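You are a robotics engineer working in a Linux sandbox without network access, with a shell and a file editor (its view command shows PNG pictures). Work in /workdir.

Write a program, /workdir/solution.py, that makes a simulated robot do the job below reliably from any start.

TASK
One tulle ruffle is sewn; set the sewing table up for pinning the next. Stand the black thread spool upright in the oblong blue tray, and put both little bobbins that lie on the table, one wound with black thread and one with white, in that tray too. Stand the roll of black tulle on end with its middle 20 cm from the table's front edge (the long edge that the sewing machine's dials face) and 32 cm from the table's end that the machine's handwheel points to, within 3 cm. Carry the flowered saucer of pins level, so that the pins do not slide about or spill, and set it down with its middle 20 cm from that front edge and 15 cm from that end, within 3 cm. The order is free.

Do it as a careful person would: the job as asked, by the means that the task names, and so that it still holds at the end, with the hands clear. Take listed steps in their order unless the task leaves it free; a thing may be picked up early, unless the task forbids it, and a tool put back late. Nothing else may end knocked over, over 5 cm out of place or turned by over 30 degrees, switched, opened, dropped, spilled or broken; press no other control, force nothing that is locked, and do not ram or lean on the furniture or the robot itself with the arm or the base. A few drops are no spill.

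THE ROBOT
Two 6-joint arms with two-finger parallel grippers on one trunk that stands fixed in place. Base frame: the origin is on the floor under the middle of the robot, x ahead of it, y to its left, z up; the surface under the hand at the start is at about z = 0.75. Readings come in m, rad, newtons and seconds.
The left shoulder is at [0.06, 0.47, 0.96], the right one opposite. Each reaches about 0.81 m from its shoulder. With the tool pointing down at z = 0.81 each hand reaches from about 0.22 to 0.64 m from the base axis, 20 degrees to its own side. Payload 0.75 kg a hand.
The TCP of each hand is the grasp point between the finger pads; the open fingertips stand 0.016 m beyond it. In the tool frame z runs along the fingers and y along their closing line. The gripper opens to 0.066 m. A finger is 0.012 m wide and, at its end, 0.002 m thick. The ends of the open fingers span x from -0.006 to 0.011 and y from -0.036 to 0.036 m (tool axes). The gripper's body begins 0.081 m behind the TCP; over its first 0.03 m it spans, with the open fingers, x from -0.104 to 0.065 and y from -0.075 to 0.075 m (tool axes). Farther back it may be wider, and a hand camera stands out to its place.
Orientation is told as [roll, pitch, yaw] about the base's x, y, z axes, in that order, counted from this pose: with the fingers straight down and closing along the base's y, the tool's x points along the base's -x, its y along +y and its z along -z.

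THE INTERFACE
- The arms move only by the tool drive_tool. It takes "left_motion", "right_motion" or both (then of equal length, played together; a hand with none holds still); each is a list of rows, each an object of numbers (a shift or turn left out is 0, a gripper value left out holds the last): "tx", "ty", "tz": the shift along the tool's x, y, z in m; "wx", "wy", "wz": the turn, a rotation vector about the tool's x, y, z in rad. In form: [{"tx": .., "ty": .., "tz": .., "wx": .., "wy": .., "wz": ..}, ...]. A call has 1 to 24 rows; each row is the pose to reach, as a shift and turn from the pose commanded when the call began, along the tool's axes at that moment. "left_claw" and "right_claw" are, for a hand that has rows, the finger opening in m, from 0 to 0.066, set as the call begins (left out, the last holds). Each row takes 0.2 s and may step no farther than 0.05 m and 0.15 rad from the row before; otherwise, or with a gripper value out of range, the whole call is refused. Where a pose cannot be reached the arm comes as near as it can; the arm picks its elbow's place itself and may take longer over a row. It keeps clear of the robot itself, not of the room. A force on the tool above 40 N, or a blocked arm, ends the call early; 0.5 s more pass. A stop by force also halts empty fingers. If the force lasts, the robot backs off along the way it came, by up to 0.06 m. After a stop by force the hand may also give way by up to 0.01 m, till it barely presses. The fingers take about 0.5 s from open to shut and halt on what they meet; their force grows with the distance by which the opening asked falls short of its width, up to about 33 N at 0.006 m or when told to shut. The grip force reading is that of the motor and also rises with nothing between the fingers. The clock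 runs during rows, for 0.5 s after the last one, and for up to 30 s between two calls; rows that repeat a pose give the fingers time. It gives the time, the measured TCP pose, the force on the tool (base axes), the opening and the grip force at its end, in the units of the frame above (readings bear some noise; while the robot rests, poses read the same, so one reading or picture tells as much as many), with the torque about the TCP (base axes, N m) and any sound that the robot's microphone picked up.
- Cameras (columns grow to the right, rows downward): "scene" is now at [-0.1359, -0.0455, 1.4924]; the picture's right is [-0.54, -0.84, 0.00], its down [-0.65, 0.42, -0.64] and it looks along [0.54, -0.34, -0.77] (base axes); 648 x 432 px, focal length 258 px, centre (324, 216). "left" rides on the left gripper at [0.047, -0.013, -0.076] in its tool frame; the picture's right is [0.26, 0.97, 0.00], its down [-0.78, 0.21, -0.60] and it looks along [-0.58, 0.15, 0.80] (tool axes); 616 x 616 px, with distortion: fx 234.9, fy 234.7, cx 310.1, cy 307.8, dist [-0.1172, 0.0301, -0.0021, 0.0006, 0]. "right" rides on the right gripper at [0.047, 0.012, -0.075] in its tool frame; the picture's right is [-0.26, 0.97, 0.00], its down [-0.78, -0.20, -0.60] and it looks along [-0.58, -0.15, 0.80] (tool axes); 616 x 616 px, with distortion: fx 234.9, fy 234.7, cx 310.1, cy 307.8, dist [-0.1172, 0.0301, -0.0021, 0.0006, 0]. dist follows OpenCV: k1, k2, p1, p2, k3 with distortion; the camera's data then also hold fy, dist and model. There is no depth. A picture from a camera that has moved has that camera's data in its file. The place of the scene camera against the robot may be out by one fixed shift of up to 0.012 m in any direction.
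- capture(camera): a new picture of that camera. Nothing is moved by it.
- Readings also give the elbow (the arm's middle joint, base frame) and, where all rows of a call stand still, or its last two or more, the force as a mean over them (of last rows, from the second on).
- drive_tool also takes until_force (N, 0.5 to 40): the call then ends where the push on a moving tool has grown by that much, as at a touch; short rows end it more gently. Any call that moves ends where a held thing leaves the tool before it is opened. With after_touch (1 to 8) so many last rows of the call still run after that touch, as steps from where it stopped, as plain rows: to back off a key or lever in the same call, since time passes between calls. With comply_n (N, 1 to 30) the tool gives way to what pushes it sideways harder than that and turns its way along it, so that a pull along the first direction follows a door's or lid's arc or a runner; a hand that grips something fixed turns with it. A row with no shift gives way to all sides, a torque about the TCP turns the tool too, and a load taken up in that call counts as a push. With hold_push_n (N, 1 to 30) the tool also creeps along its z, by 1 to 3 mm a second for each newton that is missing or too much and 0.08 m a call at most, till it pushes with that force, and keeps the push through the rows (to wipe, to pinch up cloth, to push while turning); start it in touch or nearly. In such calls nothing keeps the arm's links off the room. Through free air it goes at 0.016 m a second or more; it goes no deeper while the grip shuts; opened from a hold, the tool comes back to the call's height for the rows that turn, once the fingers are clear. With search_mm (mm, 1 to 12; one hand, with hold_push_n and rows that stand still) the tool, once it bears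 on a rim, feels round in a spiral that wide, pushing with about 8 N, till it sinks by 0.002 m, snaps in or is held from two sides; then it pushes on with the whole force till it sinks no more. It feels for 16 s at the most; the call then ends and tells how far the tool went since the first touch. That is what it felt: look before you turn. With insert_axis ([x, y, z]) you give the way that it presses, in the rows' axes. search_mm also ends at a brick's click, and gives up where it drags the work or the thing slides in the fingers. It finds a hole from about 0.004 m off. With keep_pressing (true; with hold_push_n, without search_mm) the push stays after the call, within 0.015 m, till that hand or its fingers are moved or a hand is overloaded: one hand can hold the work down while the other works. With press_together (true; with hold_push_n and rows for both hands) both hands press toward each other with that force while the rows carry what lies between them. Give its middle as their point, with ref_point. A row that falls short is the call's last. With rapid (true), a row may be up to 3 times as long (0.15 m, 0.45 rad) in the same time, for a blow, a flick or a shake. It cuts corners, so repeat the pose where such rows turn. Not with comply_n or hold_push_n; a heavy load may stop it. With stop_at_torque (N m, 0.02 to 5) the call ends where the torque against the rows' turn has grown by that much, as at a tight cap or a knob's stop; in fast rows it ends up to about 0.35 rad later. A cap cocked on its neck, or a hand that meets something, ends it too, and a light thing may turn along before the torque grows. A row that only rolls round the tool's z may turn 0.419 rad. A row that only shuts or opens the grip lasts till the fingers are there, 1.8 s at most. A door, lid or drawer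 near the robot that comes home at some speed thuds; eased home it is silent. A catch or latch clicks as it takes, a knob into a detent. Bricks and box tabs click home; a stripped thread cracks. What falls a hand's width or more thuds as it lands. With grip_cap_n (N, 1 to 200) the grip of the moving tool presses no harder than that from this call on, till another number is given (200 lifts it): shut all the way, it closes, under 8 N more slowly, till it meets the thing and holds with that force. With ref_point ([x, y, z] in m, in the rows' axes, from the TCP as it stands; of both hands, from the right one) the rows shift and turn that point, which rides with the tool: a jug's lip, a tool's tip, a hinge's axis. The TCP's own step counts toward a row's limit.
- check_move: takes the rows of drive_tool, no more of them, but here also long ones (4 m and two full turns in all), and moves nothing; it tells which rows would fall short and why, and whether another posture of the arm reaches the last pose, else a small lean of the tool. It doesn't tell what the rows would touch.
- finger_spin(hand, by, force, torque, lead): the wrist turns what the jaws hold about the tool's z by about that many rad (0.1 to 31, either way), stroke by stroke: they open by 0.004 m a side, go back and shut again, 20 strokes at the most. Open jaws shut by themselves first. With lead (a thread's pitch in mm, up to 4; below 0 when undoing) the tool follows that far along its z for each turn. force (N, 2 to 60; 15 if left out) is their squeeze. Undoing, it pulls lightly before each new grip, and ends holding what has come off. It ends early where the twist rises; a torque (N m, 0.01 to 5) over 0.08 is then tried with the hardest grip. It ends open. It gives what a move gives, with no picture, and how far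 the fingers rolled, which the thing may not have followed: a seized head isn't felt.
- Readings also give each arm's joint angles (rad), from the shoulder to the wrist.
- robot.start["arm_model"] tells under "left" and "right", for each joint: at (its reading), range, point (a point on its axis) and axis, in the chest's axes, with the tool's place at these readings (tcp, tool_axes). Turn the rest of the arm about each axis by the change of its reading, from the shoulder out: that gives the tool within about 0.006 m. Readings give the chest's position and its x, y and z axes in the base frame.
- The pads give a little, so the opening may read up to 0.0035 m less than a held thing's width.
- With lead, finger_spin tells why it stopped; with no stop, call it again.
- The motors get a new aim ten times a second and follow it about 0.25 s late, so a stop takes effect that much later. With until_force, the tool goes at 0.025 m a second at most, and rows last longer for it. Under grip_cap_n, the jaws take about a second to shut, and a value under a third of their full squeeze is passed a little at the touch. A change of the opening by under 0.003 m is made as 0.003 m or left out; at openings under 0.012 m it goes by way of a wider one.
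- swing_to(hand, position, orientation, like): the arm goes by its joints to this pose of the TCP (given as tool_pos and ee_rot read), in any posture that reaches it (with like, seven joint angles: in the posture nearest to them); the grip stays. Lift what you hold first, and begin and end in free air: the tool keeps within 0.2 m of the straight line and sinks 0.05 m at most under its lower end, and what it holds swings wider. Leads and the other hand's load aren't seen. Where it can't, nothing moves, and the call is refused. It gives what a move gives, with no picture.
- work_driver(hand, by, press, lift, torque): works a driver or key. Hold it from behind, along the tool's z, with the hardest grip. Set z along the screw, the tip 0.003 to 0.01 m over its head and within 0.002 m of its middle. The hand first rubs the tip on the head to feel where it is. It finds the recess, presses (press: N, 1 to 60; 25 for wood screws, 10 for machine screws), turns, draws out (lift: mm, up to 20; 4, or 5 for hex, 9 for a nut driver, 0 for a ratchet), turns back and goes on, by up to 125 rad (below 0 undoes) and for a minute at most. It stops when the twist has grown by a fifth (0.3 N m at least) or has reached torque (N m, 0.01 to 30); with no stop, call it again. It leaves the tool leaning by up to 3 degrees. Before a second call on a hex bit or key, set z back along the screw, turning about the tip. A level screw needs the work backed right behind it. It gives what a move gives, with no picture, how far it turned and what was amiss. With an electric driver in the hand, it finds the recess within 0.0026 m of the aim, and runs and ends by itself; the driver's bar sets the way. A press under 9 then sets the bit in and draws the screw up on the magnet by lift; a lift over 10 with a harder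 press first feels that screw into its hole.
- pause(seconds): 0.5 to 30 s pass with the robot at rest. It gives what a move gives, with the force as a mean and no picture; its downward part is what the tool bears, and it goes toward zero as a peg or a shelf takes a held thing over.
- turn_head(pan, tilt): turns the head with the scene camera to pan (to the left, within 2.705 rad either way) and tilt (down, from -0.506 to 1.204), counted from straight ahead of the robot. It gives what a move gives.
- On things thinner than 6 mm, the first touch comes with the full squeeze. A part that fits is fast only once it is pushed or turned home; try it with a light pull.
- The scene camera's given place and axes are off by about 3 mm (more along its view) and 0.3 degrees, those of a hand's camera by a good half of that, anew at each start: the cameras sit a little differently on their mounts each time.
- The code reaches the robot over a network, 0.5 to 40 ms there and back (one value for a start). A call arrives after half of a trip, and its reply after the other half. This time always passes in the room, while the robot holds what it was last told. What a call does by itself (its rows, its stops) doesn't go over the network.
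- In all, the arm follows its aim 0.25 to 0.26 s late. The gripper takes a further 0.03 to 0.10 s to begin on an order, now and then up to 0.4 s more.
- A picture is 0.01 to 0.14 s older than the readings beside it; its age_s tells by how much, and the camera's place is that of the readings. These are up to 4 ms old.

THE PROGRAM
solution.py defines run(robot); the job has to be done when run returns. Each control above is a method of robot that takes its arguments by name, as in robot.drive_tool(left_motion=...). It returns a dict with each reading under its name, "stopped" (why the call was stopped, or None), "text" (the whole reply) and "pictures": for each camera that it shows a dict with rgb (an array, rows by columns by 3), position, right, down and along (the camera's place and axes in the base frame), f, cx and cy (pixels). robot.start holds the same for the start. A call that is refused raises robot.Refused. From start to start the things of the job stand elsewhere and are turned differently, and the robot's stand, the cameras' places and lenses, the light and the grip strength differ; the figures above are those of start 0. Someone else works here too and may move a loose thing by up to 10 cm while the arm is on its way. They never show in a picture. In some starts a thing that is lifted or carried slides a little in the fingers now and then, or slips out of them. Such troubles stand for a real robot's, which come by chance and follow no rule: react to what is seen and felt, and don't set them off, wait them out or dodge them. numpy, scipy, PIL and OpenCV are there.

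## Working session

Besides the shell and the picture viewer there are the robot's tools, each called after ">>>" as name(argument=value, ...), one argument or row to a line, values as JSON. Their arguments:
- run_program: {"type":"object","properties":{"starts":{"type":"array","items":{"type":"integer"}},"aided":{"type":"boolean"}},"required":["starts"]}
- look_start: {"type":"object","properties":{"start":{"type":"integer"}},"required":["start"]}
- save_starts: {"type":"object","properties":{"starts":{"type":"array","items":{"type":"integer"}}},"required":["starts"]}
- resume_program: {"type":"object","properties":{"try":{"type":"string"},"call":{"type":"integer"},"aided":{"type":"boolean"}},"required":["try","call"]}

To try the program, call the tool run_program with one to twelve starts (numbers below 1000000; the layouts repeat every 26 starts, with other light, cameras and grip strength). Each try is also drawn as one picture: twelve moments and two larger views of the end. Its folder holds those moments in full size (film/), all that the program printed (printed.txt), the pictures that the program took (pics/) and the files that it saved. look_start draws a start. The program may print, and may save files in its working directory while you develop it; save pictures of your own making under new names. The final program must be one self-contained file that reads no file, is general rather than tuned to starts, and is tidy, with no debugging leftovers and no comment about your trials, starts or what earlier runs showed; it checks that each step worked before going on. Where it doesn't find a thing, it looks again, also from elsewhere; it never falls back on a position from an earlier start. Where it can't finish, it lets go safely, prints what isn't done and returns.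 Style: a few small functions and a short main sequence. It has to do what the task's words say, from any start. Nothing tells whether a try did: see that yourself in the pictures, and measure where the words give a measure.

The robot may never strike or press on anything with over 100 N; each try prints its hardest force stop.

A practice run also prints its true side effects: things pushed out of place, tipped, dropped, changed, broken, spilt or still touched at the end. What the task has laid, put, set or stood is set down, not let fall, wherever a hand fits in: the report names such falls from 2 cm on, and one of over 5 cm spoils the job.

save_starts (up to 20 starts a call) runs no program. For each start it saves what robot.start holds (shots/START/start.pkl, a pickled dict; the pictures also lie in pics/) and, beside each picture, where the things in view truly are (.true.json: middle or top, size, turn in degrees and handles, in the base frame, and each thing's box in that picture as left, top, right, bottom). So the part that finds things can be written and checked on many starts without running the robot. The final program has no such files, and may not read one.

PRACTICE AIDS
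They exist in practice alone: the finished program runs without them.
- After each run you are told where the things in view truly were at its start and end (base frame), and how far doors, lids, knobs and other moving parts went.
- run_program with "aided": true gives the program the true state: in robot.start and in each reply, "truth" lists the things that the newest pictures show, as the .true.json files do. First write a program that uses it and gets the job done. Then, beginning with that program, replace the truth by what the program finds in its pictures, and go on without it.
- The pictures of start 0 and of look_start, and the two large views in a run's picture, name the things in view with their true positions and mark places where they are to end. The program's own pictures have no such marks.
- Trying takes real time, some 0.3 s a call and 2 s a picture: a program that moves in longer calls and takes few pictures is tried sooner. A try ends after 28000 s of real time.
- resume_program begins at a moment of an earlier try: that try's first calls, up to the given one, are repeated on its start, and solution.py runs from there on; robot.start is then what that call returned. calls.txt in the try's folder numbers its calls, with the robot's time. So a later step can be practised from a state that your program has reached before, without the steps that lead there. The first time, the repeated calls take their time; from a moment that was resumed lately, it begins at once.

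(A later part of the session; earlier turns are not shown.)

```bash
cd /workdir; wc -l src/*.py; cat src/00_head.py src/10_view.py src/20_find.py
```

```text
   68 src/00_head.py
  140 src/10_view.py
  188 src/20_find.py
  159 src/30_arm.py
  113 src/40_plan.py
  140 src/50_table.py
  173 src/60_handle.py
  138 src/70_tray.py
  156 src/80_large.py
   53 src/90_main.py
 1328 total
"""Sets the sewing table up: bobbins and spool into the tray, tulle roll and saucer of pins to their places."""
import itertools
import math
from collections import namedtuple

import cv2
import numpy as np
from scipy.optimize import least_squares
from scipy.spatial.transform import Rotation

TABLE_Z = 0.75
UP = np.array([0.0, 0.0, 1.0])
TOOL_DOWN = np.diag([-1.0, 1.0, -1.0])
PAD_X = 0.005  # the middle of the finger pads along the tool's x
MAX_STRETCH = 0.92  # beyond this share of an arm's length, its friction reads as a large force

# Sizes of the things (m): radius and height.
SIZES = {"bobbin": (0.0102, 0.012), "spool": (0.0135, 0.055), "roll": (0.043, 0.16), "saucer": (0.074, 0.028)}
CORE_RADIUS = 0.021
TRAY_HALF, TRAY_HEIGHT, TRAY_WALL, TRAY_FLOOR = np.array([0.035, 0.055]), 0.016, 0.004, 0.004
TOP_THICKNESS = 0.022


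class Setback(Exception):
    """A step did not work and has to be begun anew."""


# ---------------------------------------------------------------- geometry

def length(v):
    return np.linalg.norm(v, axis=-1)


def unit(v):
    return v / length(v)[..., None]


def at(place, z):
    return np.array([place[0], place[1], z])


def along(angle):
    return np.array([math.cos(angle), math.sin(angle), 0.0])


def around(count):
    """Points on the level unit circle."""
    angles = np.arange(count) * 2 * np.pi / count
    return np.c_[np.cos(angles), np.sin(angles), np.zeros(count)]


def turn(rotvec):
    return cv2.Rodrigues(np.asarray(rotvec, float))[0]


def turn_between(start, end):
    return Rotation.from_matrix(end @ start.T).as_rotvec()


def tool_axes(heading, lean, spin=0.0):
    """Fingers down, their tips leant toward the heading, then spun about themselves."""
    return turn(UP * heading) @ turn([0, -lean, 0]) @ TOOL_DOWN @ turn(UP * spin)


def backward(rot):
    """The shift back along the fingers that raises the tool by 1."""
    return rot[:, 2] / rot[2, 2]


# ---------------------------------------------------------------- pictures

def white_balanced(rgb):
    """Take out the colour cast that the robot's own dark grey parts show."""
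    pixels = cv2.blur(rgb, (4, 4))[::4, ::4].reshape(-1, 3)
    bright = pixels.max(1)
    grey = pixels[(bright > 20) & (bright < 110) & (pixels.min(1) > 0.7 * bright)]
    return rgb / np.median(grey / grey.mean(1, keepdims=True), 0) if len(grey) > 200 else rgb


class View:
    """A new picture of one camera, addressed by points of the room."""

    def __init__(self, picture):
        self.rgb = white_balanced(picture["rgb"].astype(np.float32))
        self.pos = np.array(picture["position"], float)
        self.rot = Rotation.from_matrix(np.c_[picture["right"], picture["down"], picture["along"]]).as_matrix()
        self.focal = np.array([picture["f"], picture.get("fy", picture["f"])])
        self.centre = np.array([picture["cx"], picture["cy"]]) - 0.5
        self.dist = np.array(picture.get("dist", np.zeros(5)), float)

    def pixels(self, points):
        local = (points - self.pos) @ self.rot
        x, y = (np.clip(local[..., i] / np.maximum(local[..., 2], 1e-6), -3, 3) for i in (0, 1))
        k1, k2, p1, p2, k3 = self.dist
        r2 = x * x + y * y
        gain = 1 + r2 * (k1 + r2 * (k2 + r2 * k3))
        bent = np.stack([x * gain + 2 * p1 * x * y + p2 * (r2 + 2 * x * x),
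                         y * gain + p1 * (r2 + 2 * y * y) + 2 * p2 * x * y], -1)
        return bent * self.focal + self.centre

    def colours(self, points):
        """Colours at a two-dimensional array of points; NaN outside the picture."""
        return cv2.remap(self.rgb, self.pixels(points).astype(np.float32), None, cv2.INTER_LINEAR,
                         borderValue=(np.nan,) * 3)

    def onto(self, points, z):
        """Slide points along their lines of sight to height z."""
        rays = points - self.pos
        return self.pos + rays * (z - self.pos[2]) / rays[..., 2:]


def capture(robot, camera):
    return View(robot.capture(camera=camera)["pictures"][camera])


def plane(low, high, z, step):
    x, y = np.meshgrid(np.arange(low[0], high[0], step), np.arange(low[1], high[1], step), indexing="ij")
    return np.stack([x, y, np.full_like(x, z)], -1)


def tan(rgb):
    """Above 0 for wood, card and yellow thread, near 0 for white, grey and black, below 0 for blue."""
    return rgb[..., 0] - rgb[..., 2]


def warmth(rgb):
    return tan(rgb) / (rgb.sum(-1) + 30)


def blueness(rgb):
    return (rgb[..., 1:].mean(-1) - rgb[..., 0]) / (rgb.sum(-1) + 30)


def paleness(rgb):
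    return rgb.min(-1)


def neighbours(image, radius, count=12):
    """For each cell of an image, the values on a circle round it (along a new first axis)."""
    pad = int(radius) + 2
    wide = np.pad(image, pad, mode="edge")
    rows, cols = image.shape
    return np.stack([wide[i:i + rows, j:j + cols] for i, j, _ in np.rint(around(count) * radius).astype(int) + pad])


def peaks(score, grid, least, spacing, most):
    score = np.nan_to_num(score).astype(np.float32)
    top = (score >= cv2.dilate(score, np.ones((spacing, spacing), np.uint8))) & (score > least)
    return grid[top][np.argsort(-score[top])[:most]]


def level_axes(normal):
    """Axes (rows) whose third is the normal."""
    first = unit(np.cross([0.0, 1.0, 0.01], normal))
    return np.array([first, np.cross(normal, first), normal])


def spoke_edges(view, centre, normal, radii, change, count):
    """On each spoke of a circle, the first point where change(colours along the spoke) rises clearly."""
    spokes = centre + (around(count) @ level_axes(normal))[:, None] * np.linspace(*radii, 60)[:, None]
    levels = np.nan_to_num(change(view.colours(spokes))).astype(np.float32)
    slopes = np.gradient(cv2.GaussianBlur(levels, (0, 1), 2.0), axis=1)
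    points = []
    for spoke, level, slope in zip(spokes, levels, slopes):
        i = int(np.argmax(level > max(0.08, 0.35 * level.max())))
        while 0 < i < 58 and slope[i + 1] > slope[i]:
            i += 1
        while i > 1 and slope[i - 1] > slope[i]:
            i -= 1
        if 0 < i < 57 and slope[i] > 0:
            weights = np.maximum(slope - 0.7 * slope[i], 0) * (np.abs(np.arange(60) - i) < 8)
            points.append(np.average(spoke, 0, weights))
    return np.reshape(points, (-1, 3))


def fit_circle(view, edge, centre, normal, radius):
    """The circle of known radius, facing about that way, that is seen at the edge points; and their misses (px)."""
    rays, tilts = unit(edge - view.pos), level_axes(normal)[:2]

    def misses(x):
        facing = unit(normal + x[3:] @ tilts)
        ranges = (x[:3] - view.pos) @ facing / (rays @ facing)
        spokes = view.pos + rays * ranges[:, None] - x[:3]
        squash = np.abs(np.sum(unit(spokes) * unit(np.cross(rays, np.cross(facing, spokes))), 1))
        return (length(spokes) - radius) * squash / np.abs(ranges) * view.focal[0]

    x = np.r_[centre, 0, 0]
    for scale in (2.0, 0.4):
        x = least_squares(lambda x: np.r_[misses(x), 3 * x[3:]], x, loss="cauchy", f_scale=scale,
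                          x_scale=[0.001] * 3 + [0.03] * 2, max_nfev=15).x
    return x[:3], unit(normal + x[3:] @ tilts), misses(x)


Circle = namedtuple("Circle", "centre normal share")


def trace_circle(view, centre, normal, radius, change, spans, count=36):
    """Fit a circle to the edge near a guess. Its size tells its distance; share is how much of it was seen."""
    facing = normal
    for span in spans:
        edge = spoke_edges(view, centre, facing, np.multiply(span, radius), change, count)
        if len(edge) < count / 3:
            return Circle(centre, normal, 0.0)
        guess = view.pos + (centre - view.pos) * radius / np.median(length(edge - centre))
        centre, facing, miss = fit_circle(view, edge, guess, normal, radius)
    size = radius / length(centre - view.pos) * view.focal[0]
    return Circle(centre, facing, np.sum(np.abs(miss) < 0.35 + min(0.025 * size, 1.0)) / count)


# ---------------------------------------------------------------- finding things

def find_table_edge(view, low, high, z, across):
    """The straight edge where wood begins along base axis `across`: a point on it and its slant (rad), or None."""
    grid = plane(low, high, z, 0.002)
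    wood = np.nan_to_num(tan(view.colours(grid)))
    grid, wood = (grid.swapaxes(0, 1), wood.T.copy()) if across == 0 else (grid, wood)
    rise = np.gradient(cv2.GaussianBlur(wood, (0, 1), 1.5), axis=1)
    middle, slants = len(rise) // 2, np.linspace(-0.12, 0.12, 121)
    votes = np.array([cv2.warpAffine(rise, np.array([[1, -s, s * middle], [0, 1, 0]]), rise.shape[::-1]).mean(0)
                      for s in slants])
    slant, place = np.unravel_index(votes.argmax(), votes.shape)
    return (grid[middle, place], slants[slant]) if votes.max() > 4 else None


def spot_roll(view, low, high):
    """The top of the roll from afar: a ring of card on a dark column that stands out against the table."""
    radius, height = SIZES["roll"]
    feet = ring_spots(view, low, high, 0, 40)[None] - UP * height
    if not feet.size:
        return None
    away = unit((feet - view.pos) * [1, 1, 0])
    sights = [(np.cross(UP, away) * s, z) for s in (-1, 1) for z in (0.02, 0.06, 0.1, 0.14)] + [(-away, 0), (away, height)]

    def dark(points):
        return np.nan_to_num(np.clip((125 - view.colours(points)[0, :, 0]) / 50, 0, 1))

    score = np.mean([dark(feet + out * (radius - 0.015) + UP * z) - dark(feet + out * (radius + 0.008) + UP * z)
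                     for out, z in sights], 0)
    good = np.flatnonzero(score > max(0.45, score.max() - 0.12))
    return feet[0, good[0]] + UP * height if len(good) else None


def ring_spots(view, low, high, least, most):
    """Places at the height of the roll's top that look like its ring of card in black tulle."""
    grid = plane(low, high, TABLE_Z + SIZES["roll"][1], 0.002)
    red = cv2.GaussianBlur(view.colours(grid)[..., 0], (0, 0), 0.8)
    ring = np.mean([neighbours(red, radius, 16) for radius in (9.2, 9.7, 10.2)], 0)
    steps = np.sort(ring - np.maximum(neighbours(red, 15, 16), neighbours(red, 4, 16)), 0)
    return peaks(steps[2:12].mean(0), grid, least, 9, most)


def trace_core(view, centre):
    return trace_circle(view, centre, UP, CORE_RADIUS, rise_of(lambda rgb: rgb[..., 0] ** 2 / 150), [(1.45, 0.7), (1.3, 0.8)])


def follow_core(view, centre):
    """The roll's core near a guess. With a finger in it, the trace needs a close guess of its height, so some are tried."""
    return max((trace_core(view, centre + UP * rise) for rise in (0, 0.008, -0.008, -0.016)), key=lambda circle: circle.share)


def find_roll(view, low, high):
    """The top of the roll from near by."""
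    circles = [trace_core(view, spot) for spot in ring_spots(view, low, high, 4, 3)]
    return best_circle(circles, view, TABLE_Z + SIZES["roll"][1], 0.55)


def best_circle(circles, view, z, least):
    """The most complete of the circles whose size suits their height."""
    circles = [c for c in circles if c.share > least and abs(c.centre[2] - z) < 0.01 + 0.12 * length(c.centre - view.pos)]
    return max(circles, key=lambda c: c.share, default=None)


def rise_of(measure):
    def change(rgb):
        values = measure(rgb)
        return (values - np.median(values[:, :4], 1, keepdims=True)) / 100
    return change


def trace_saucer(view, centre, normal):
    return trace_circle(view, centre, normal, SIZES["saucer"][0], rise_of(paleness),
                        [(1.25, 0.75), (1.12, 0.88), (1.07, 0.93)], 90)


def follow_saucer(view, centre, normal):
    """The saucer's rim near a guess. Seen at a slant, the trace needs a close guess of its height, so some are tried."""
    circles = [trace_saucer(view, centre + normal * rise, normal) for rise in (0, 0.006, -0.006)]
    best = max(circles, key=lambda circle: circle.share)
    return max(best, trace_saucer(view, best.centre, best.normal), key=lambda circle: circle.share)


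def is_china(view, centre):
    """Whether a disc of the saucer's size is mostly of an even white."""
    pale = np.nan_to_num(paleness(view.colours(centre + around(24) * np.linspace(0.04, 0.065, 4)[:, None, None])))
    return np.mean(pale > max(0.8 * np.percentile(pale, 90), 90)) > 0.55


def find_saucer(view, low, high):
    """The rim of the saucer, a white disc on the darker table."""
    grid = plane(low, high, TABLE_Z + SIZES["saucer"][1], 0.004)
    rgb = cv2.GaussianBlur(view.colours(grid), (0, 0), 1.0)
    steps = np.sort(np.nan_to_num(neighbours(paleness(rgb), 15, 24) - neighbours(paleness(rgb), 22, 24)), 0)
    on_wood = (neighbours(tan(rgb), 22, 24) - neighbours(tan(rgb), 15, 24) > 12).mean(0) > 0.35
    circles = [trace_saucer(view, spot, UP) for spot in peaks(steps[6:18].mean(0) * on_wood, grid, 15, 9, 3)]
    circles = [follow_saucer(view, circle.centre, UP) for circle in circles if circle.share > 0.2]
    return best_circle([circle for circle in circles if is_china(view, circle.centre)], view, grid[0, 0, 2], 0.55)


def change_from_face(rgb):
    face = np.median(rgb[:, :4], 1, keepdims=True)
    return length(rgb - face) / (length(face) + 1)


def find_flanges(view, low, high, z, radius, least=0.7):
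    """Centres of pale discs with a dark hole, as on top of a bobbin or spool, at about height z."""
    grid = plane(low, high, z, radius / 8)
    rgb = cv2.GaussianBlur(view.colours(grid), (0, 0), 0.8)
    ring = np.sort(neighbours(paleness(rgb), 5), 0)
    white = (np.abs(neighbours(warmth(rgb), 5).mean(0)) < 0.1) & (ring[6] > 45)
    circles = []
    for spot in peaks((ring[0] - paleness(rgb)) / (ring[6] + 10) * white, grid, 0.15, 7, 10):
        circle = best_circle([trace_circle(view, spot, UP, radius, change_from_face, [(0.55, 2.0), (0.6, 1.4)])], view, z, least)
        if circle and length(view.onto(spot, circle.centre[2]) - circle.centre) < 0.2 * radius:
            circles.append(circle)
    centres = [circle.centre for circle in sorted(circles, key=lambda circle: abs(circle.centre[2] - z))]
    return [centre for i, centre in enumerate(centres)
            if all(length(view.onto(centre, other[2]) - other) > radius for other in centres[:i])]


def thread_is_black(view, top):
    """Whether a spool's side is black; None if it is seen from too steeply above."""
    toward = view.pos - top
    if length(toward[:2]) < 0.28 * toward[2]:
        return None
    bearing = math.atan2(toward[1], toward[0])
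    side = np.array([[top + 0.012 * along(bearing + a) - UP * depth for a in (-0.4, 0, 0.4)] for depth in (0.016, 0.022, 0.028)])
    flange = np.median(view.colours(top + 0.009 * around(8)[None]))
    rgb = np.median(view.colours(side), (0, 1)) / flange
    return bool(rgb.max() < 0.6 and np.ptp(rgb) < 0.21)


Thing = namedtuple("Thing", "kind top wanted")  # wanted is None for a spool whose thread has not been seen


def stands_out(view, top, radius):
    """Whether a disc is seen clearly enough, on wood or on the tray, not to be a glint on the cloth."""
    rgb = view.colours(top + around(16) * radius * np.array([1.5, 2.2])[:, None, None])
    sight = view.pos - top
    return np.mean((warmth(rgb) > 0.03) | (blueness(rgb) > 0.04)) > 0.2 and length(sight[:2]) < max(1.5 * sight[2], 0.14)


def find_small(view, low, high):
    """The bobbins and spools that stand in a part of the table."""
    return [Thing(kind, top, kind == "bobbin" or thread_is_black(view, top)) for kind in ("bobbin", "spool")
            for top in find_flanges(view, low, high, TABLE_Z + SIZES[kind][1], SIZES[kind][0])
            if stands_out(view, top, SIZES[kind][0])]


Tray = namedtuple("Tray", "foot yaw")


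def tray_mask(view, tray, step):
    """The tray's silhouette, cast on the table's plane, as a square image round its foot."""
    ring = around(16)[:, :2] @ turn(UP * np.pi / 16)[:2, :2]
    foot = tray.foot + np.c_[ring * 0.008 + np.sign(ring) * (TRAY_HALF - 0.008), np.zeros(16)] @ turn(UP * tray.yaw).T
    cast = (view.onto(np.r_[foot, foot + UP * TRAY_HEIGHT], TABLE_Z) - tray.foot)[:, 1::-1] / step
    half = int(np.abs(cast).max()) + 2
    mask = np.zeros((2 * half + 1,) * 2, np.float32)
    return cv2.fillConvexPoly(mask, cv2.convexHull(np.rint((cast + half) * 16).astype(np.int32)), 1, shift=4)


def match_tray(view, low, high, tray, yaws, step):
    """Where a tray like this one, turned to one of the yaws, covers the most blue and the least wood; in doubt, near
    this one. Also the share of it that shows blue, and how much area it loses at least when shifted by 8 mm."""
    grid = plane(low, high, TABLE_Z, step)
    rgb = cv2.GaussianBlur(np.nan_to_num(view.colours(grid)), (0, 0), 0.0015 / step)
    blue = rgb[..., 1:].mean(-1) - rgb[..., 0]
    signs = np.clip(2.5 * blue / max(blue.max(), 15) - 0.5, 0, 1) - np.clip(tan(rgb) / 15 - 1, 0, 1)
    signs = cv2.GaussianBlur(signs, (0, 0), 0.0015 / step) * step ** 2
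    masks = [tray_mask(view, tray._replace(yaw=yaw), step) for yaw in yaws]
    areas = np.array([cv2.filter2D(signs, -1, mask, borderType=cv2.BORDER_CONSTANT) for mask in masks])
    doubt = 0.002 * length(grid - tray.foot) + 0.0002 * np.abs(yaws - tray.yaw)[:, None, None]
    k, i, j = np.unravel_index((areas - doubt).argmax(), areas.shape)
    loss = areas[k, i, j] - neighbours(areas[k], 0.008 / step)[:, i, j].max()
    return Tray(grid[i, j], yaws[k]), areas[k, i, j] / masks[k].sum() / step ** 2, loss


def find_tray(view, low, high, guess=None):
    """The blue tray; None if too little of it shows. Near a guess, one of its ends is enough."""
    first = guess or Tray(at((low + high) / 2, TABLE_Z), 0.0)
    rough, _, _ = match_tray(view, low, high, first, first.yaw + np.radians(np.arange(-90, 90, 10)), 0.003)
    near = guess and length(rough.foot - guess.foot) < 0.03 and abs(rough.yaw - guess.yaw) < 0.2
    tray, share, loss = match_tray(view, rough.foot - 0.11, rough.foot + 0.11, guess if near else rough,
                                   rough.yaw + np.radians(np.arange(-8, 9, 2)), 0.001)
    good = share > 0.15 and loss > 0.00004 if near else share > 0.4 and loss > 0.00015
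    return tray if good else None
```

```bash
cd /workdir; cat src/30_arm.py src/40_plan.py src/50_table.py
```

```text
# ---------------------------------------------------------------- arms

class Arm:
    """One arm. Its joints stick within a band round their aims, so the aims are set ahead by that band."""

    JOINTS = [0, 1, 3, 4, 5, 6]

    def __init__(self, robot, side):
        self.robot, self.side = robot, side
        self.sign = 1 if side == "left" else -1
        model, chest = robot.start["arm_model"][side], np.array(robot.start["chest position"])
        self.zero, self.limits, points, axes = (np.array(model[k])[self.JOINTS] for k in ("at", "range", "point", "axis"))
        self.points, self.axes = points + chest, unit(axes)
        self.home = model["tcp"] + chest, Rotation.from_matrix(np.transpose(model["tool_axes"])).as_matrix()
        self.shoulder = self.points[1]
        self.sag = 0.0  # how much lower the hand truly is than it reads
        self.read(robot.start)
        self.aim, self.edge, self.load = self.q, np.zeros(6), None

    def read(self, reply):
        self.pos = np.array(reply[self.side + "_tool_pos"]) - UP * self.sag
        self.rot = Rotation.from_euler("xyz", reply[self.side + "_ee_rot"]).as_matrix() @ TOOL_DOWN
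        self.width = reply[self.side + "_gripper_width"]
        angles = np.array(reply[self.side + "_joint angles"])[self.JOINTS]
        exact = self.inverse(self.pos, self.rot, angles, margin=-1)
        self.q = exact if exact is not None and np.abs(exact - angles).max() < 0.03 else angles

    def view(self):
        view = capture(self.robot, self.side)
        view.pos -= UP * self.sag
        return view

    def calibrate(self, seen, z):
        """Take a point that the hand has just seen from near by to be at height z, and correct both by that."""
        change = np.clip(self.sag + seen[2] - z, -0.02, 0.02) - self.sag
        self.sag += change
        self.pos = self.pos - UP * change
        seen[2] -= change

    def forward(self, q):
        """The tool's place, axes and Jacobian at joint angles q."""
        rot, shift, axes, points = np.eye(3), -UP * self.sag, [], []
        for axis, point, angle in zip(self.axes, self.points, q - self.zero):
            axes.append(rot @ axis)
            points.append(rot @ point + shift)
            rot = rot @ turn(axis * angle)
            shift = points[-1] - rot @ point
        pos, axes = rot @ self.home[0] + shift, np.array(axes)
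        return pos, rot @ self.home[1], np.c_[np.cross(axes, pos - points), axes].T

    def inverse(self, pos, rot, q, margin):
        """Joint angles near q for a pose; None if there are none that far within the joints' limits."""
        for _ in range(30):
            now_pos, now_rot, jacobian = self.forward(q)
            miss = np.r_[pos - now_pos, turn_between(now_rot, rot)]
            if np.abs(miss).max() < 1e-5:
                free = np.minimum(q - self.limits[:, 0], self.limits[:, 1] - q)
                return q if free.min() > margin and free[2] > 3 * margin else None
            step = np.linalg.solve(jacobian.T @ jacobian + 1e-6 * np.eye(6), jacobian.T @ miss)
            q = q + step * min(1, 0.4 / np.abs(step).max())
        return None

    def bearing(self, place):
        return math.atan2(place[1] - self.shoulder[1], place[0] - self.shoulder[0])

    def attitude(self):
        """The heading and lean that the tool has now."""
        bearing = self.bearing(self.pos)
        heading = bearing + math.remainder(math.atan2(-self.rot[0, 1], self.rot[1, 1]) - bearing, math.tau)
        return heading, math.atan2(self.rot[:, 2] @ along(heading), -self.rot[2, 2])

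    def stretch(self, pos, rot):
        """How far the wrist would be from the shoulder, as a share of the arm's length."""
        upper, fore, hand = length(np.diff([*self.points[[1, 2, 4]], self.home[0]], axis=0))
        return length(pos - hand * rot[..., 2] - self.shoulder) / (upper + fore)

    def posture(self, pos, rot, margin=0.08):
        """Joint angles for a pose, with the elbow up and the wrist not flipped; None if it is out of reach."""
        q = np.array([0.0, 0.4, 1.2, 0.0, 1.4, 0.0])
        q[0] = self.bearing(self.forward(q)[0]) - self.bearing(pos)
        path = self.line(self.forward(q)[:2], (pos, rot), q, (0.25, 0.5, 0.75))
        return path and self.inverse(pos, rot, path[-1], margin)

    def band(self, q):
        """By how much an aim leads its joint: the middle and half width of the band (rad)."""
        pos, rot, _ = self.forward(q)
        lever = length((pos - 0.11 * rot[:, 2] - self.shoulder)[:2])
        return (np.array([0, -45 * (lever - 0.25), -2, 0, -1, 0]) / 1000,
                np.array([5, 11 + 54 * lever, 13, 4, 7, 4]) / 2000)

    def line(self, start, end, q, fractions):
        """Joint angles along the straight line between two poses; None if it leaves the arm's reach."""
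        twist, path = turn_between(start[1], end[1]), []
        for t in fractions:
            q = self.inverse(start[0] + (end[0] - start[0]) * t, turn(twist * t) @ start[1], q, margin=0.02)
            if q is None:
                return None
            path.append(q)
        return path

    def lead(self, path):
        """The aims that make the joints follow a path."""
        middle, half = self.band(self.q)
        extra = np.clip(self.aim - self.q - middle - self.edge * half, -0.02, 0.02)
        anchor, aims = self.q, []
        for q in path:
            moves = np.abs(q - anchor) > 0.001
            self.edge, anchor = np.where(moves, np.sign(q - anchor), self.edge), np.where(moves, q, anchor)
            middle, half = self.band(q)
            aims.append(q + middle + self.edge * half + extra)
        return aims

    def drive(self, aims, opening=None, **options):
        pos, rot, _ = self.forward(self.aim)
        rows = []
        for aim in aims:
            to_pos, to_rot, _ = self.forward(aim)
            row = np.r_[(to_pos - pos) @ rot, turn_between(rot, to_rot) @ rot]
            rows.append(dict(zip(("tx", "ty", "tz", "wx", "wy", "wz"), row.tolist())))
        options[self.side + "_motion"] = rows
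        if opening is not None:
            options[self.side + "_claw"] = float(opening)
        self.arrive(self.robot.drive_tool(**options), aims[-1])

    def arrive(self, reply, aim):
        self.read(reply)
        self.aim = aim
        if reply["stopped"] or "out of reach" in reply["text"] or np.abs(aim - self.q).max() > 0.1:
            self.aim, self.edge = self.q, np.zeros(6)
            raise Setback(f"the {self.side} arm did not get there ({reply['stopped'] or 'it fell short'})")

    def glide(self, pos, rot=None, step=0.022, **options):
        """Go straight to a pose, gently at both ends, by at most step (m) a row."""
        rot = self.rot if rot is None else rot
        twist = turn_between(self.rot, rot)
        count = math.ceil(1.5 * max(length(pos - self.pos), 0.25 * length(twist)) / step) + 2
        if count > 24:
            self.glide((self.pos + pos) / 2, turn(twist / 2) @ self.rot, step, **options)
            return self.glide(pos, rot, step, **options)
        t = np.arange(1, count + 1) / count
        path = self.line((self.pos, self.rot), (pos, rot), self.q, t * t * (3 - 2 * t))
        if path is None:
            raise Setback(f"the way is out of the {self.side} arm's reach")
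        return self.drive(self.lead(path), **options)

    def swing(self, pos, rot):
        """Go by the joints to a pose."""
        q = self.posture(pos, rot)
        if q is None:
            raise Setback(f"the pose is out of the {self.side} arm's reach")
        self.edge = np.zeros(6)
        angles = Rotation.from_matrix(rot @ TOOL_DOWN).as_euler("xyz")
        self.arrive(self.robot.swing_to(hand=self.side, position=(pos + UP * self.sag).tolist(), orientation=angles.tolist(),
                                        like=np.insert(q, 2, 0.0).tolist()), q)

    def fingers(self, opening, rows=4, **options):
        self.drive([self.aim] * rows, opening, **options)


# ---------------------------------------------------------------- keeping clear

Block = namedtuple("Block", "centre half yaw radius top bottom", defaults=[0.0])  # an upright box with rounded corners
BASE_PLATE = Block((-0.1, 0.0), (0.28, 0.6), 0.0, 0.008, 0.84)  # with the margin that the robot keeps to itself
BARE_PLATE = BASE_PLATE._replace(radius=0.0, bottom=0.78)  # as a last resort, slanting fingertips fit under its edge


def block_of(kind, place):
    return Block(place[:2], (0.0, 0.0), 0.0, SIZES[kind][0], TABLE_Z + SIZES[kind][1])


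def tray_walls(tray):
    axes, inner = turn(UP * tray.yaw)[:2, :2], TRAY_HALF - TRAY_WALL / 2
    return [Block(tray.foot[:2] + axes @ (inner * side), inner * np.abs(side[::-1]), tray.yaw, TRAY_WALL / 2, TABLE_Z + TRAY_HEIGHT)
            for side in np.array([(1, 0), (-1, 0), (0, 1), (0, -1)])]


def gaps(points, blocks, most=0.06):
    """How far each point is from the nearest block, up to `most`; below 0 within one."""
    least = np.full(points.shape[:-1], most)
    x, y, z = np.moveaxis(points, -1, 0)
    for block in blocks:
        cos, sin, _ = along(block.yaw)
        span = np.abs([[cos, sin], [sin, cos]]) @ block.half + block.radius + most
        near = (z < block.top + most) & (np.abs(x - block.centre[0]) < span[0]) & (np.abs(y - block.centre[1]) < span[1])
        dx, dy = x[near] - block.centre[0], y[near] - block.centre[1]
        u, v = np.abs(dx * cos + dy * sin) - block.half[0], np.abs(dy * cos - dx * sin) - block.half[1]
        beside = signed_distance(u, v) - block.radius
        least[near] = np.minimum(least[near], signed_distance(beside, np.maximum(z[near] - block.top, block.bottom - z[near])))
    return least


def signed_distance(u, v):
    """Distance from the quadrant in which both are below 0."""
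    return np.hypot(np.maximum(u, 0), np.maximum(v, 0)) + np.minimum(np.maximum(u, v), 0)


def hand_points(opening):
    """Points on the fingers, their rail, the motor, the camera and the wrist, in the tool's axes."""
    sections = ((0.016, 0.002, 0.0055), (0.008, 0.006, 0.007), (0.0, 0.009, 0.0085), (-0.01, 0.012, 0.011), (-0.02, 0.015, 0.014),
                (-0.03, 0.018, 0.017), (-0.04, 0.021, 0.02), (-0.055, 0.024, 0.024), (-0.07, 0.027, 0.028))
    points = [(PAD_X + x * half, side * (opening / 2 + y * thick), z) for z, thick, half in sections
              for x in (-1, 0, 1) for y in (0, 1) for side in (-1, 1)]
    for xs, y, zs in (((-0.03, 0.03), 0.075, (-0.081, -0.12)), ((-0.104, -0.04), 0.025, (-0.085, -0.15)),
                      ((0.045, 0.065), 0.025, (-0.076, -0.1)), ((-0.04, 0.04), 0.03, (-0.16, -0.22))):
        points += [(a, b, z) for a in np.linspace(*xs, 3) for b in np.linspace(-y, y, round(y * 80) + 1) for z in zs]
    return np.array(points)


Load = namedtuple("Load", "kind top up")  # a held thing: the middle of its top and its axis, in the tool's axes


def load_points(load):
    radius, height = SIZES[load.kind]
    disc = load.top + np.r_[around(16), around(5) / 2] @ level_axes(load.up) * radius
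    return np.r_[disc, disc - load.up * height]


def clearance(pos, rot, shape, blocks):
    """The least gap of a shape that rides on the tool, less what the unsure tilt of the hand may take of it."""
    return (gaps(pos[..., None, :] + shape @ np.swapaxes(rot, -1, -2), blocks, 0.025) - 0.05 * length(shape)).min(-1)


Stance = namedtuple("Stance", "cost pos heading lean")


def best_stance(arm, tops, costs, load, lean, shape, blocks, heading_cost):
    """The pose with the most room that brings the load's top to one of these places; None if there is none.
    A hand that already holds the load puts up with a little less than was planned."""
    least_gap, most_stretch = (-0.005, MAX_STRETCH + 0.015) if arm.load else (-0.002, MAX_STRETCH)
    options = []
    for heading in arm.bearing(tops.mean(0)) + np.radians(np.arange(-108, 109, 12)):
        rot = tool_axes(heading, lean)
        pos = tops - rot @ load.top
        stretch = np.maximum(arm.stretch(pos + 0.06 * UP, rot), arm.stretch(pos + 0.06 * backward(rot), rot))
        if stretch.min() > most_stretch:
            continue
        gap = clearance(pos, rot, shape, blocks)
        cost = (costs + 8 * np.maximum(1 - gap / 0.012, 0) ** 2 + (lean / 0.3) ** 2 + heading_cost(heading)
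                + 30 * np.maximum(stretch - 0.85, 0) + 0.1 * (heading - arm.bearing(tops[0])) ** 2)
        options += [Stance(cost[i], pos[i], heading, lean) for i in np.flatnonzero((gap > least_gap) & (stretch < most_stretch))]
    for stance in sorted(options, key=lambda option: option.cost)[:12]:
        rot = tool_axes(stance.heading, lean)
        if all(arm.posture(stance.pos + backward(rot) * rise, rot) is not None for rise in (0, 0.08)):
            return stance
    return None


def travel(arm, pos, heading, lean, shape, blocks, lowest, step=0.035):
    """Take the tool to a pose by the lowest way that is clear, but not below the height `lowest`."""
    turns = np.linspace(arm.attitude(), (heading, lean), 17)
    rots = np.array([tool_axes(*attitude) for attitude in turns])
    aside = np.cross(UP, pos - arm.pos) / max(length((pos - arm.pos)[:2]), 0.1)
    ways = []
    for rise in (0, 0.02, 0.045, 0.08, 0.13, 0.19):
        for detour in (0, 0.05, -0.05, 0.1, -0.1):
            way = np.linspace(*(at(p, max(p[2], lowest + rise)) for p in (arm.pos, pos)), 17)
            way += np.outer(1 - np.abs(np.linspace(-1, 1, 17)), aside * detour)
            gap, stretch = clearance(way, rots, shape, blocks).min(), arm.stretch(way, rots).max()
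            if stretch < 0.99:
                ways.append((20 * max(0.015 - gap, 0) + 3 * max(stretch - MAX_STRETCH, 0) + rise + 0.3 * abs(detour), way, detour))
    if not ways:
        raise Setback(f"no way there for the {arm.side} arm")
    _, way, detour = min(ways, key=lambda option: option[0])
    if way[0, 2] > arm.pos[2] + 0.004:
        arm.glide(way[0], step=step)
    if detour or abs(turns[-1, 0] - turns[0, 0]) > 2:
        arm.glide(way[8], rots[8], step)
    arm.glide(way[-1], rots[-1], step)
    if way[-1, 2] > pos[2] + 0.001:
        arm.glide(pos, rots[-1], step / 2)


# ---------------------------------------------------------------- the table and what is on it

SMALL_AREA = np.array([0.15, -0.5]), np.array([0.62, 0.48])
LARGE_AREA = np.array([0.15, -0.68]), np.array([0.98, 0.12])
EDGE_INSET, SLANT_NOISE = 0.004, 0.015  # an edge shows this far out in a picture (m), and up to this much aslant (rad)
BARE_DEPTH = 0.25  # farther from the front edge lie the cloth and the machine
CARRY_HEIGHT = 0.018
# Poses from which a hand looks for small things: side, x, y, heading and lean (degrees). The first three give an overview.
LOOKOUTS = (("left", 0.31, 0.22, 0, 8), ("left", 0.3, 0.06, 0, 0), ("right", 0.3, -0.16, 0, 0), ("right", 0.3, -0.06, 40, 0),
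            ("right", 0.26, -0.12, 80, -15), ("right", 0.45, -0.2, 20, 15), ("right", 0.33, -0.3, 0, 0),
            ("left", 0.3, 0.12, -80, -15), ("left", 0.34, 0.18, -80, 15), ("left", 0.34, 0.18, -40, -15),
            ("left", 0.42, 0.24, 40, -15), ("left", 0.34, 0.33, 0, 0))
Sight = namedtuple("Sight", "view tray loose inside")


class Table:
    """The robot at the table, and where it last saw each thing. Things in the tray are kept in the tray's axes."""

    def __init__(self, robot):
        self.robot = robot
        self.arms = {side: Arm(robot, side) for side in ("right", "left")}
        self.corner = self.tray = self.roll = self.saucer = self.head = None
        self.loose, self.contents = [], []
        self.shunned, self.lookouts = [], itertools.cycle(LOOKOUTS)

    def place(self, from_front, from_end):
        foot, yaw = self.corner
        return foot + turn(UP * yaw) @ (from_front, from_end, 0)

    def from_tray(self, local):
        return self.tray.foot + local @ turn(UP * self.tray.yaw).T

    def to_tray(self, point):
        return (point - self.tray.foot) @ turn(UP * self.tray.yaw)

    def blocks(self, but=None, plate=BASE_PLATE):
        """What is in the way, apart from the thing whose top is at `but`."""
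        things = [(thing.kind, thing.top) for thing in self.loose] + [("roll", self.roll), ("saucer", self.saucer)]
        blocks = [plate] + [block_of(kind, top) for kind, top in things if top is not None and top is not but]
        if self.tray:
            blocks += tray_walls(self.tray) + [block_of(thing.kind, self.from_tray(thing.top)) for thing in self.contents]
        return blocks

    def move(self, arm, pos, heading, lean):
        """Travel with one arm, the other being parked."""
        self.park(self.arms["left" if arm.side == "right" else "right"])
        self.travel(arm, pos, heading, lean)

    def travel(self, arm, pos, heading, lean):
        """A load is carried slowly and low, an empty hand above the small things."""
        shape, load = hand_points(arm.width), arm.load
        if load:
            lowest = TABLE_Z + CARRY_HEIGHT + SIZES[load.kind][1] - load.top @ load.up
            travel(arm, pos, heading, lean, np.r_[shape, load_points(load)], self.blocks(), lowest, 0.018)
        else:
            travel(arm, pos, heading, lean, shape, self.blocks(), TABLE_Z + 0.11)

    def park(self, arm, swing=False):
        pos = np.array([0.25, 0.56 * arm.sign, 1.02])
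        heading = arm.bearing(pos)
        if swing:
            arm.swing(pos, tool_axes(heading, 0))
        elif length(arm.pos - pos) > 0.04:
            self.travel(arm, pos, heading, 0)

    def scene(self, pan, tilt):
        if self.head != (pan, tilt):
            self.robot.turn_head(pan=pan, tilt=tilt)
            self.head = pan, tilt
        return capture(self.robot, "scene")

    def look(self, arm):
        """Bring the tray and the small things up to date from a hand's picture. Returns the picture and what it shows."""
        view = arm.view()
        reach = 0.06 + view.pos[2] - TABLE_Z
        low, high = np.maximum(arm.pos[:2] - reach, SMALL_AREA[0]), np.minimum(arm.pos[:2] + reach, SMALL_AREA[1])
        tray = find_tray(view, low, high, self.tray) if not self.tray or length((arm.pos - self.tray.foot)[:2]) < 0.11 else None
        self.tray = tray or self.tray
        loose, inside = [], []
        for thing in find_small(view, low, high):
            if arm.load and length(unit(thing.top - view.pos) - unit(arm.pos + arm.rot @ arm.load.top - view.pos)) < 0.12:
                continue
            if not self.tray or (np.abs(self.to_tray(thing.top)[:2]) > TRAY_HALF).any():
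                loose.append(thing)
            elif tray:
                inside.append(thing._replace(top=self.to_tray(thing.top)))
        self.loose, self.contents = merged(self.loose, loose, 0.05), merged(self.contents, inside, 0.02)
        return Sight(view, tray, self.loose[:len(loose)], self.contents[:len(inside)])


def merged(old, new, within):
    """The newly seen things, then those of the old that they don't stand for."""
    fresh, matches = list(new), {}
    pairs = sorted((length((a.top - b.top)[:2]) + 0.025 * ({a.wanted, b.wanted} == {True, False}), i, j)
                   for i, a in enumerate(new) for j, b in enumerate(old) if a.kind == b.kind)
    for distance, i, j in pairs:
        if distance < within and j not in matches and i not in matches.values():
            matches[j] = i
            if new[i].wanted is None:
                fresh[i] = new[i]._replace(wanted=old[j].wanted)
    return fresh + [thing for j, thing in enumerate(old) if j not in matches]


def park_arms(table, swing=False):
    for arm in table.arms.values():
        table.park(arm, swing)
    return True


def survey(table, need):
    """Look over the table with the head's camera, from other angles too while need() gives None. Returns need()."""
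    park_arms(table)
    for pan, tilt in ((-0.35, 0.85), (-0.1, 0.95), (-0.6, 0.75)):
        view = table.scene(pan, tilt)
        table.tray = table.tray or find_tray(view, *SMALL_AREA)
        saucer = find_saucer(view, *LARGE_AREA)
        table.saucer = saucer and view.onto(saucer.centre, TABLE_Z + SIZES["saucer"][1])
        table.roll = spot_roll(view, *LARGE_AREA)
        if need() is not None:
            break
    return need()


def find_corner(table):
    """Where the table's front edge meets its end, as the head's camera sees them, and how the table is turned."""
    survey(table, lambda: table.roll)
    front = end = None
    for pan, tilt in ((-0.35, 0.85), (-0.6, 0.75), (-0.15, 0.7)):
        end = end or find_table_edge(table.scene(pan, tilt), (0.35, -0.85), (0.9, -0.2), TABLE_Z, 1)
    for y, pan, tilt in ((0.22, 0.9, 0.75), (0.1, 1.1, 0.65), (0.35, 0.7, 0.85)):
        if not front:
            table.move(table.arms["left"], np.array([0.31, y, 0.95]), 0, 0.25)
            front = find_table_edge(table.scene(pan, tilt), (0.0, 0.72), (0.4, 1.1), TABLE_Z - TOP_THICKNESS, 0)
    if not (front and end):
        raise Setback("the table's edges were not found")
    yaw = end[1] if abs(end[1]) > SLANT_NOISE else 0.0
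    back, leftward = along(yaw), along(yaw + np.pi / 2)
    table.corner = at(back * (front[0] @ back + EDGE_INSET) + leftward * (end[0] @ leftward + EDGE_INSET), TABLE_Z), yaw
    return True
```

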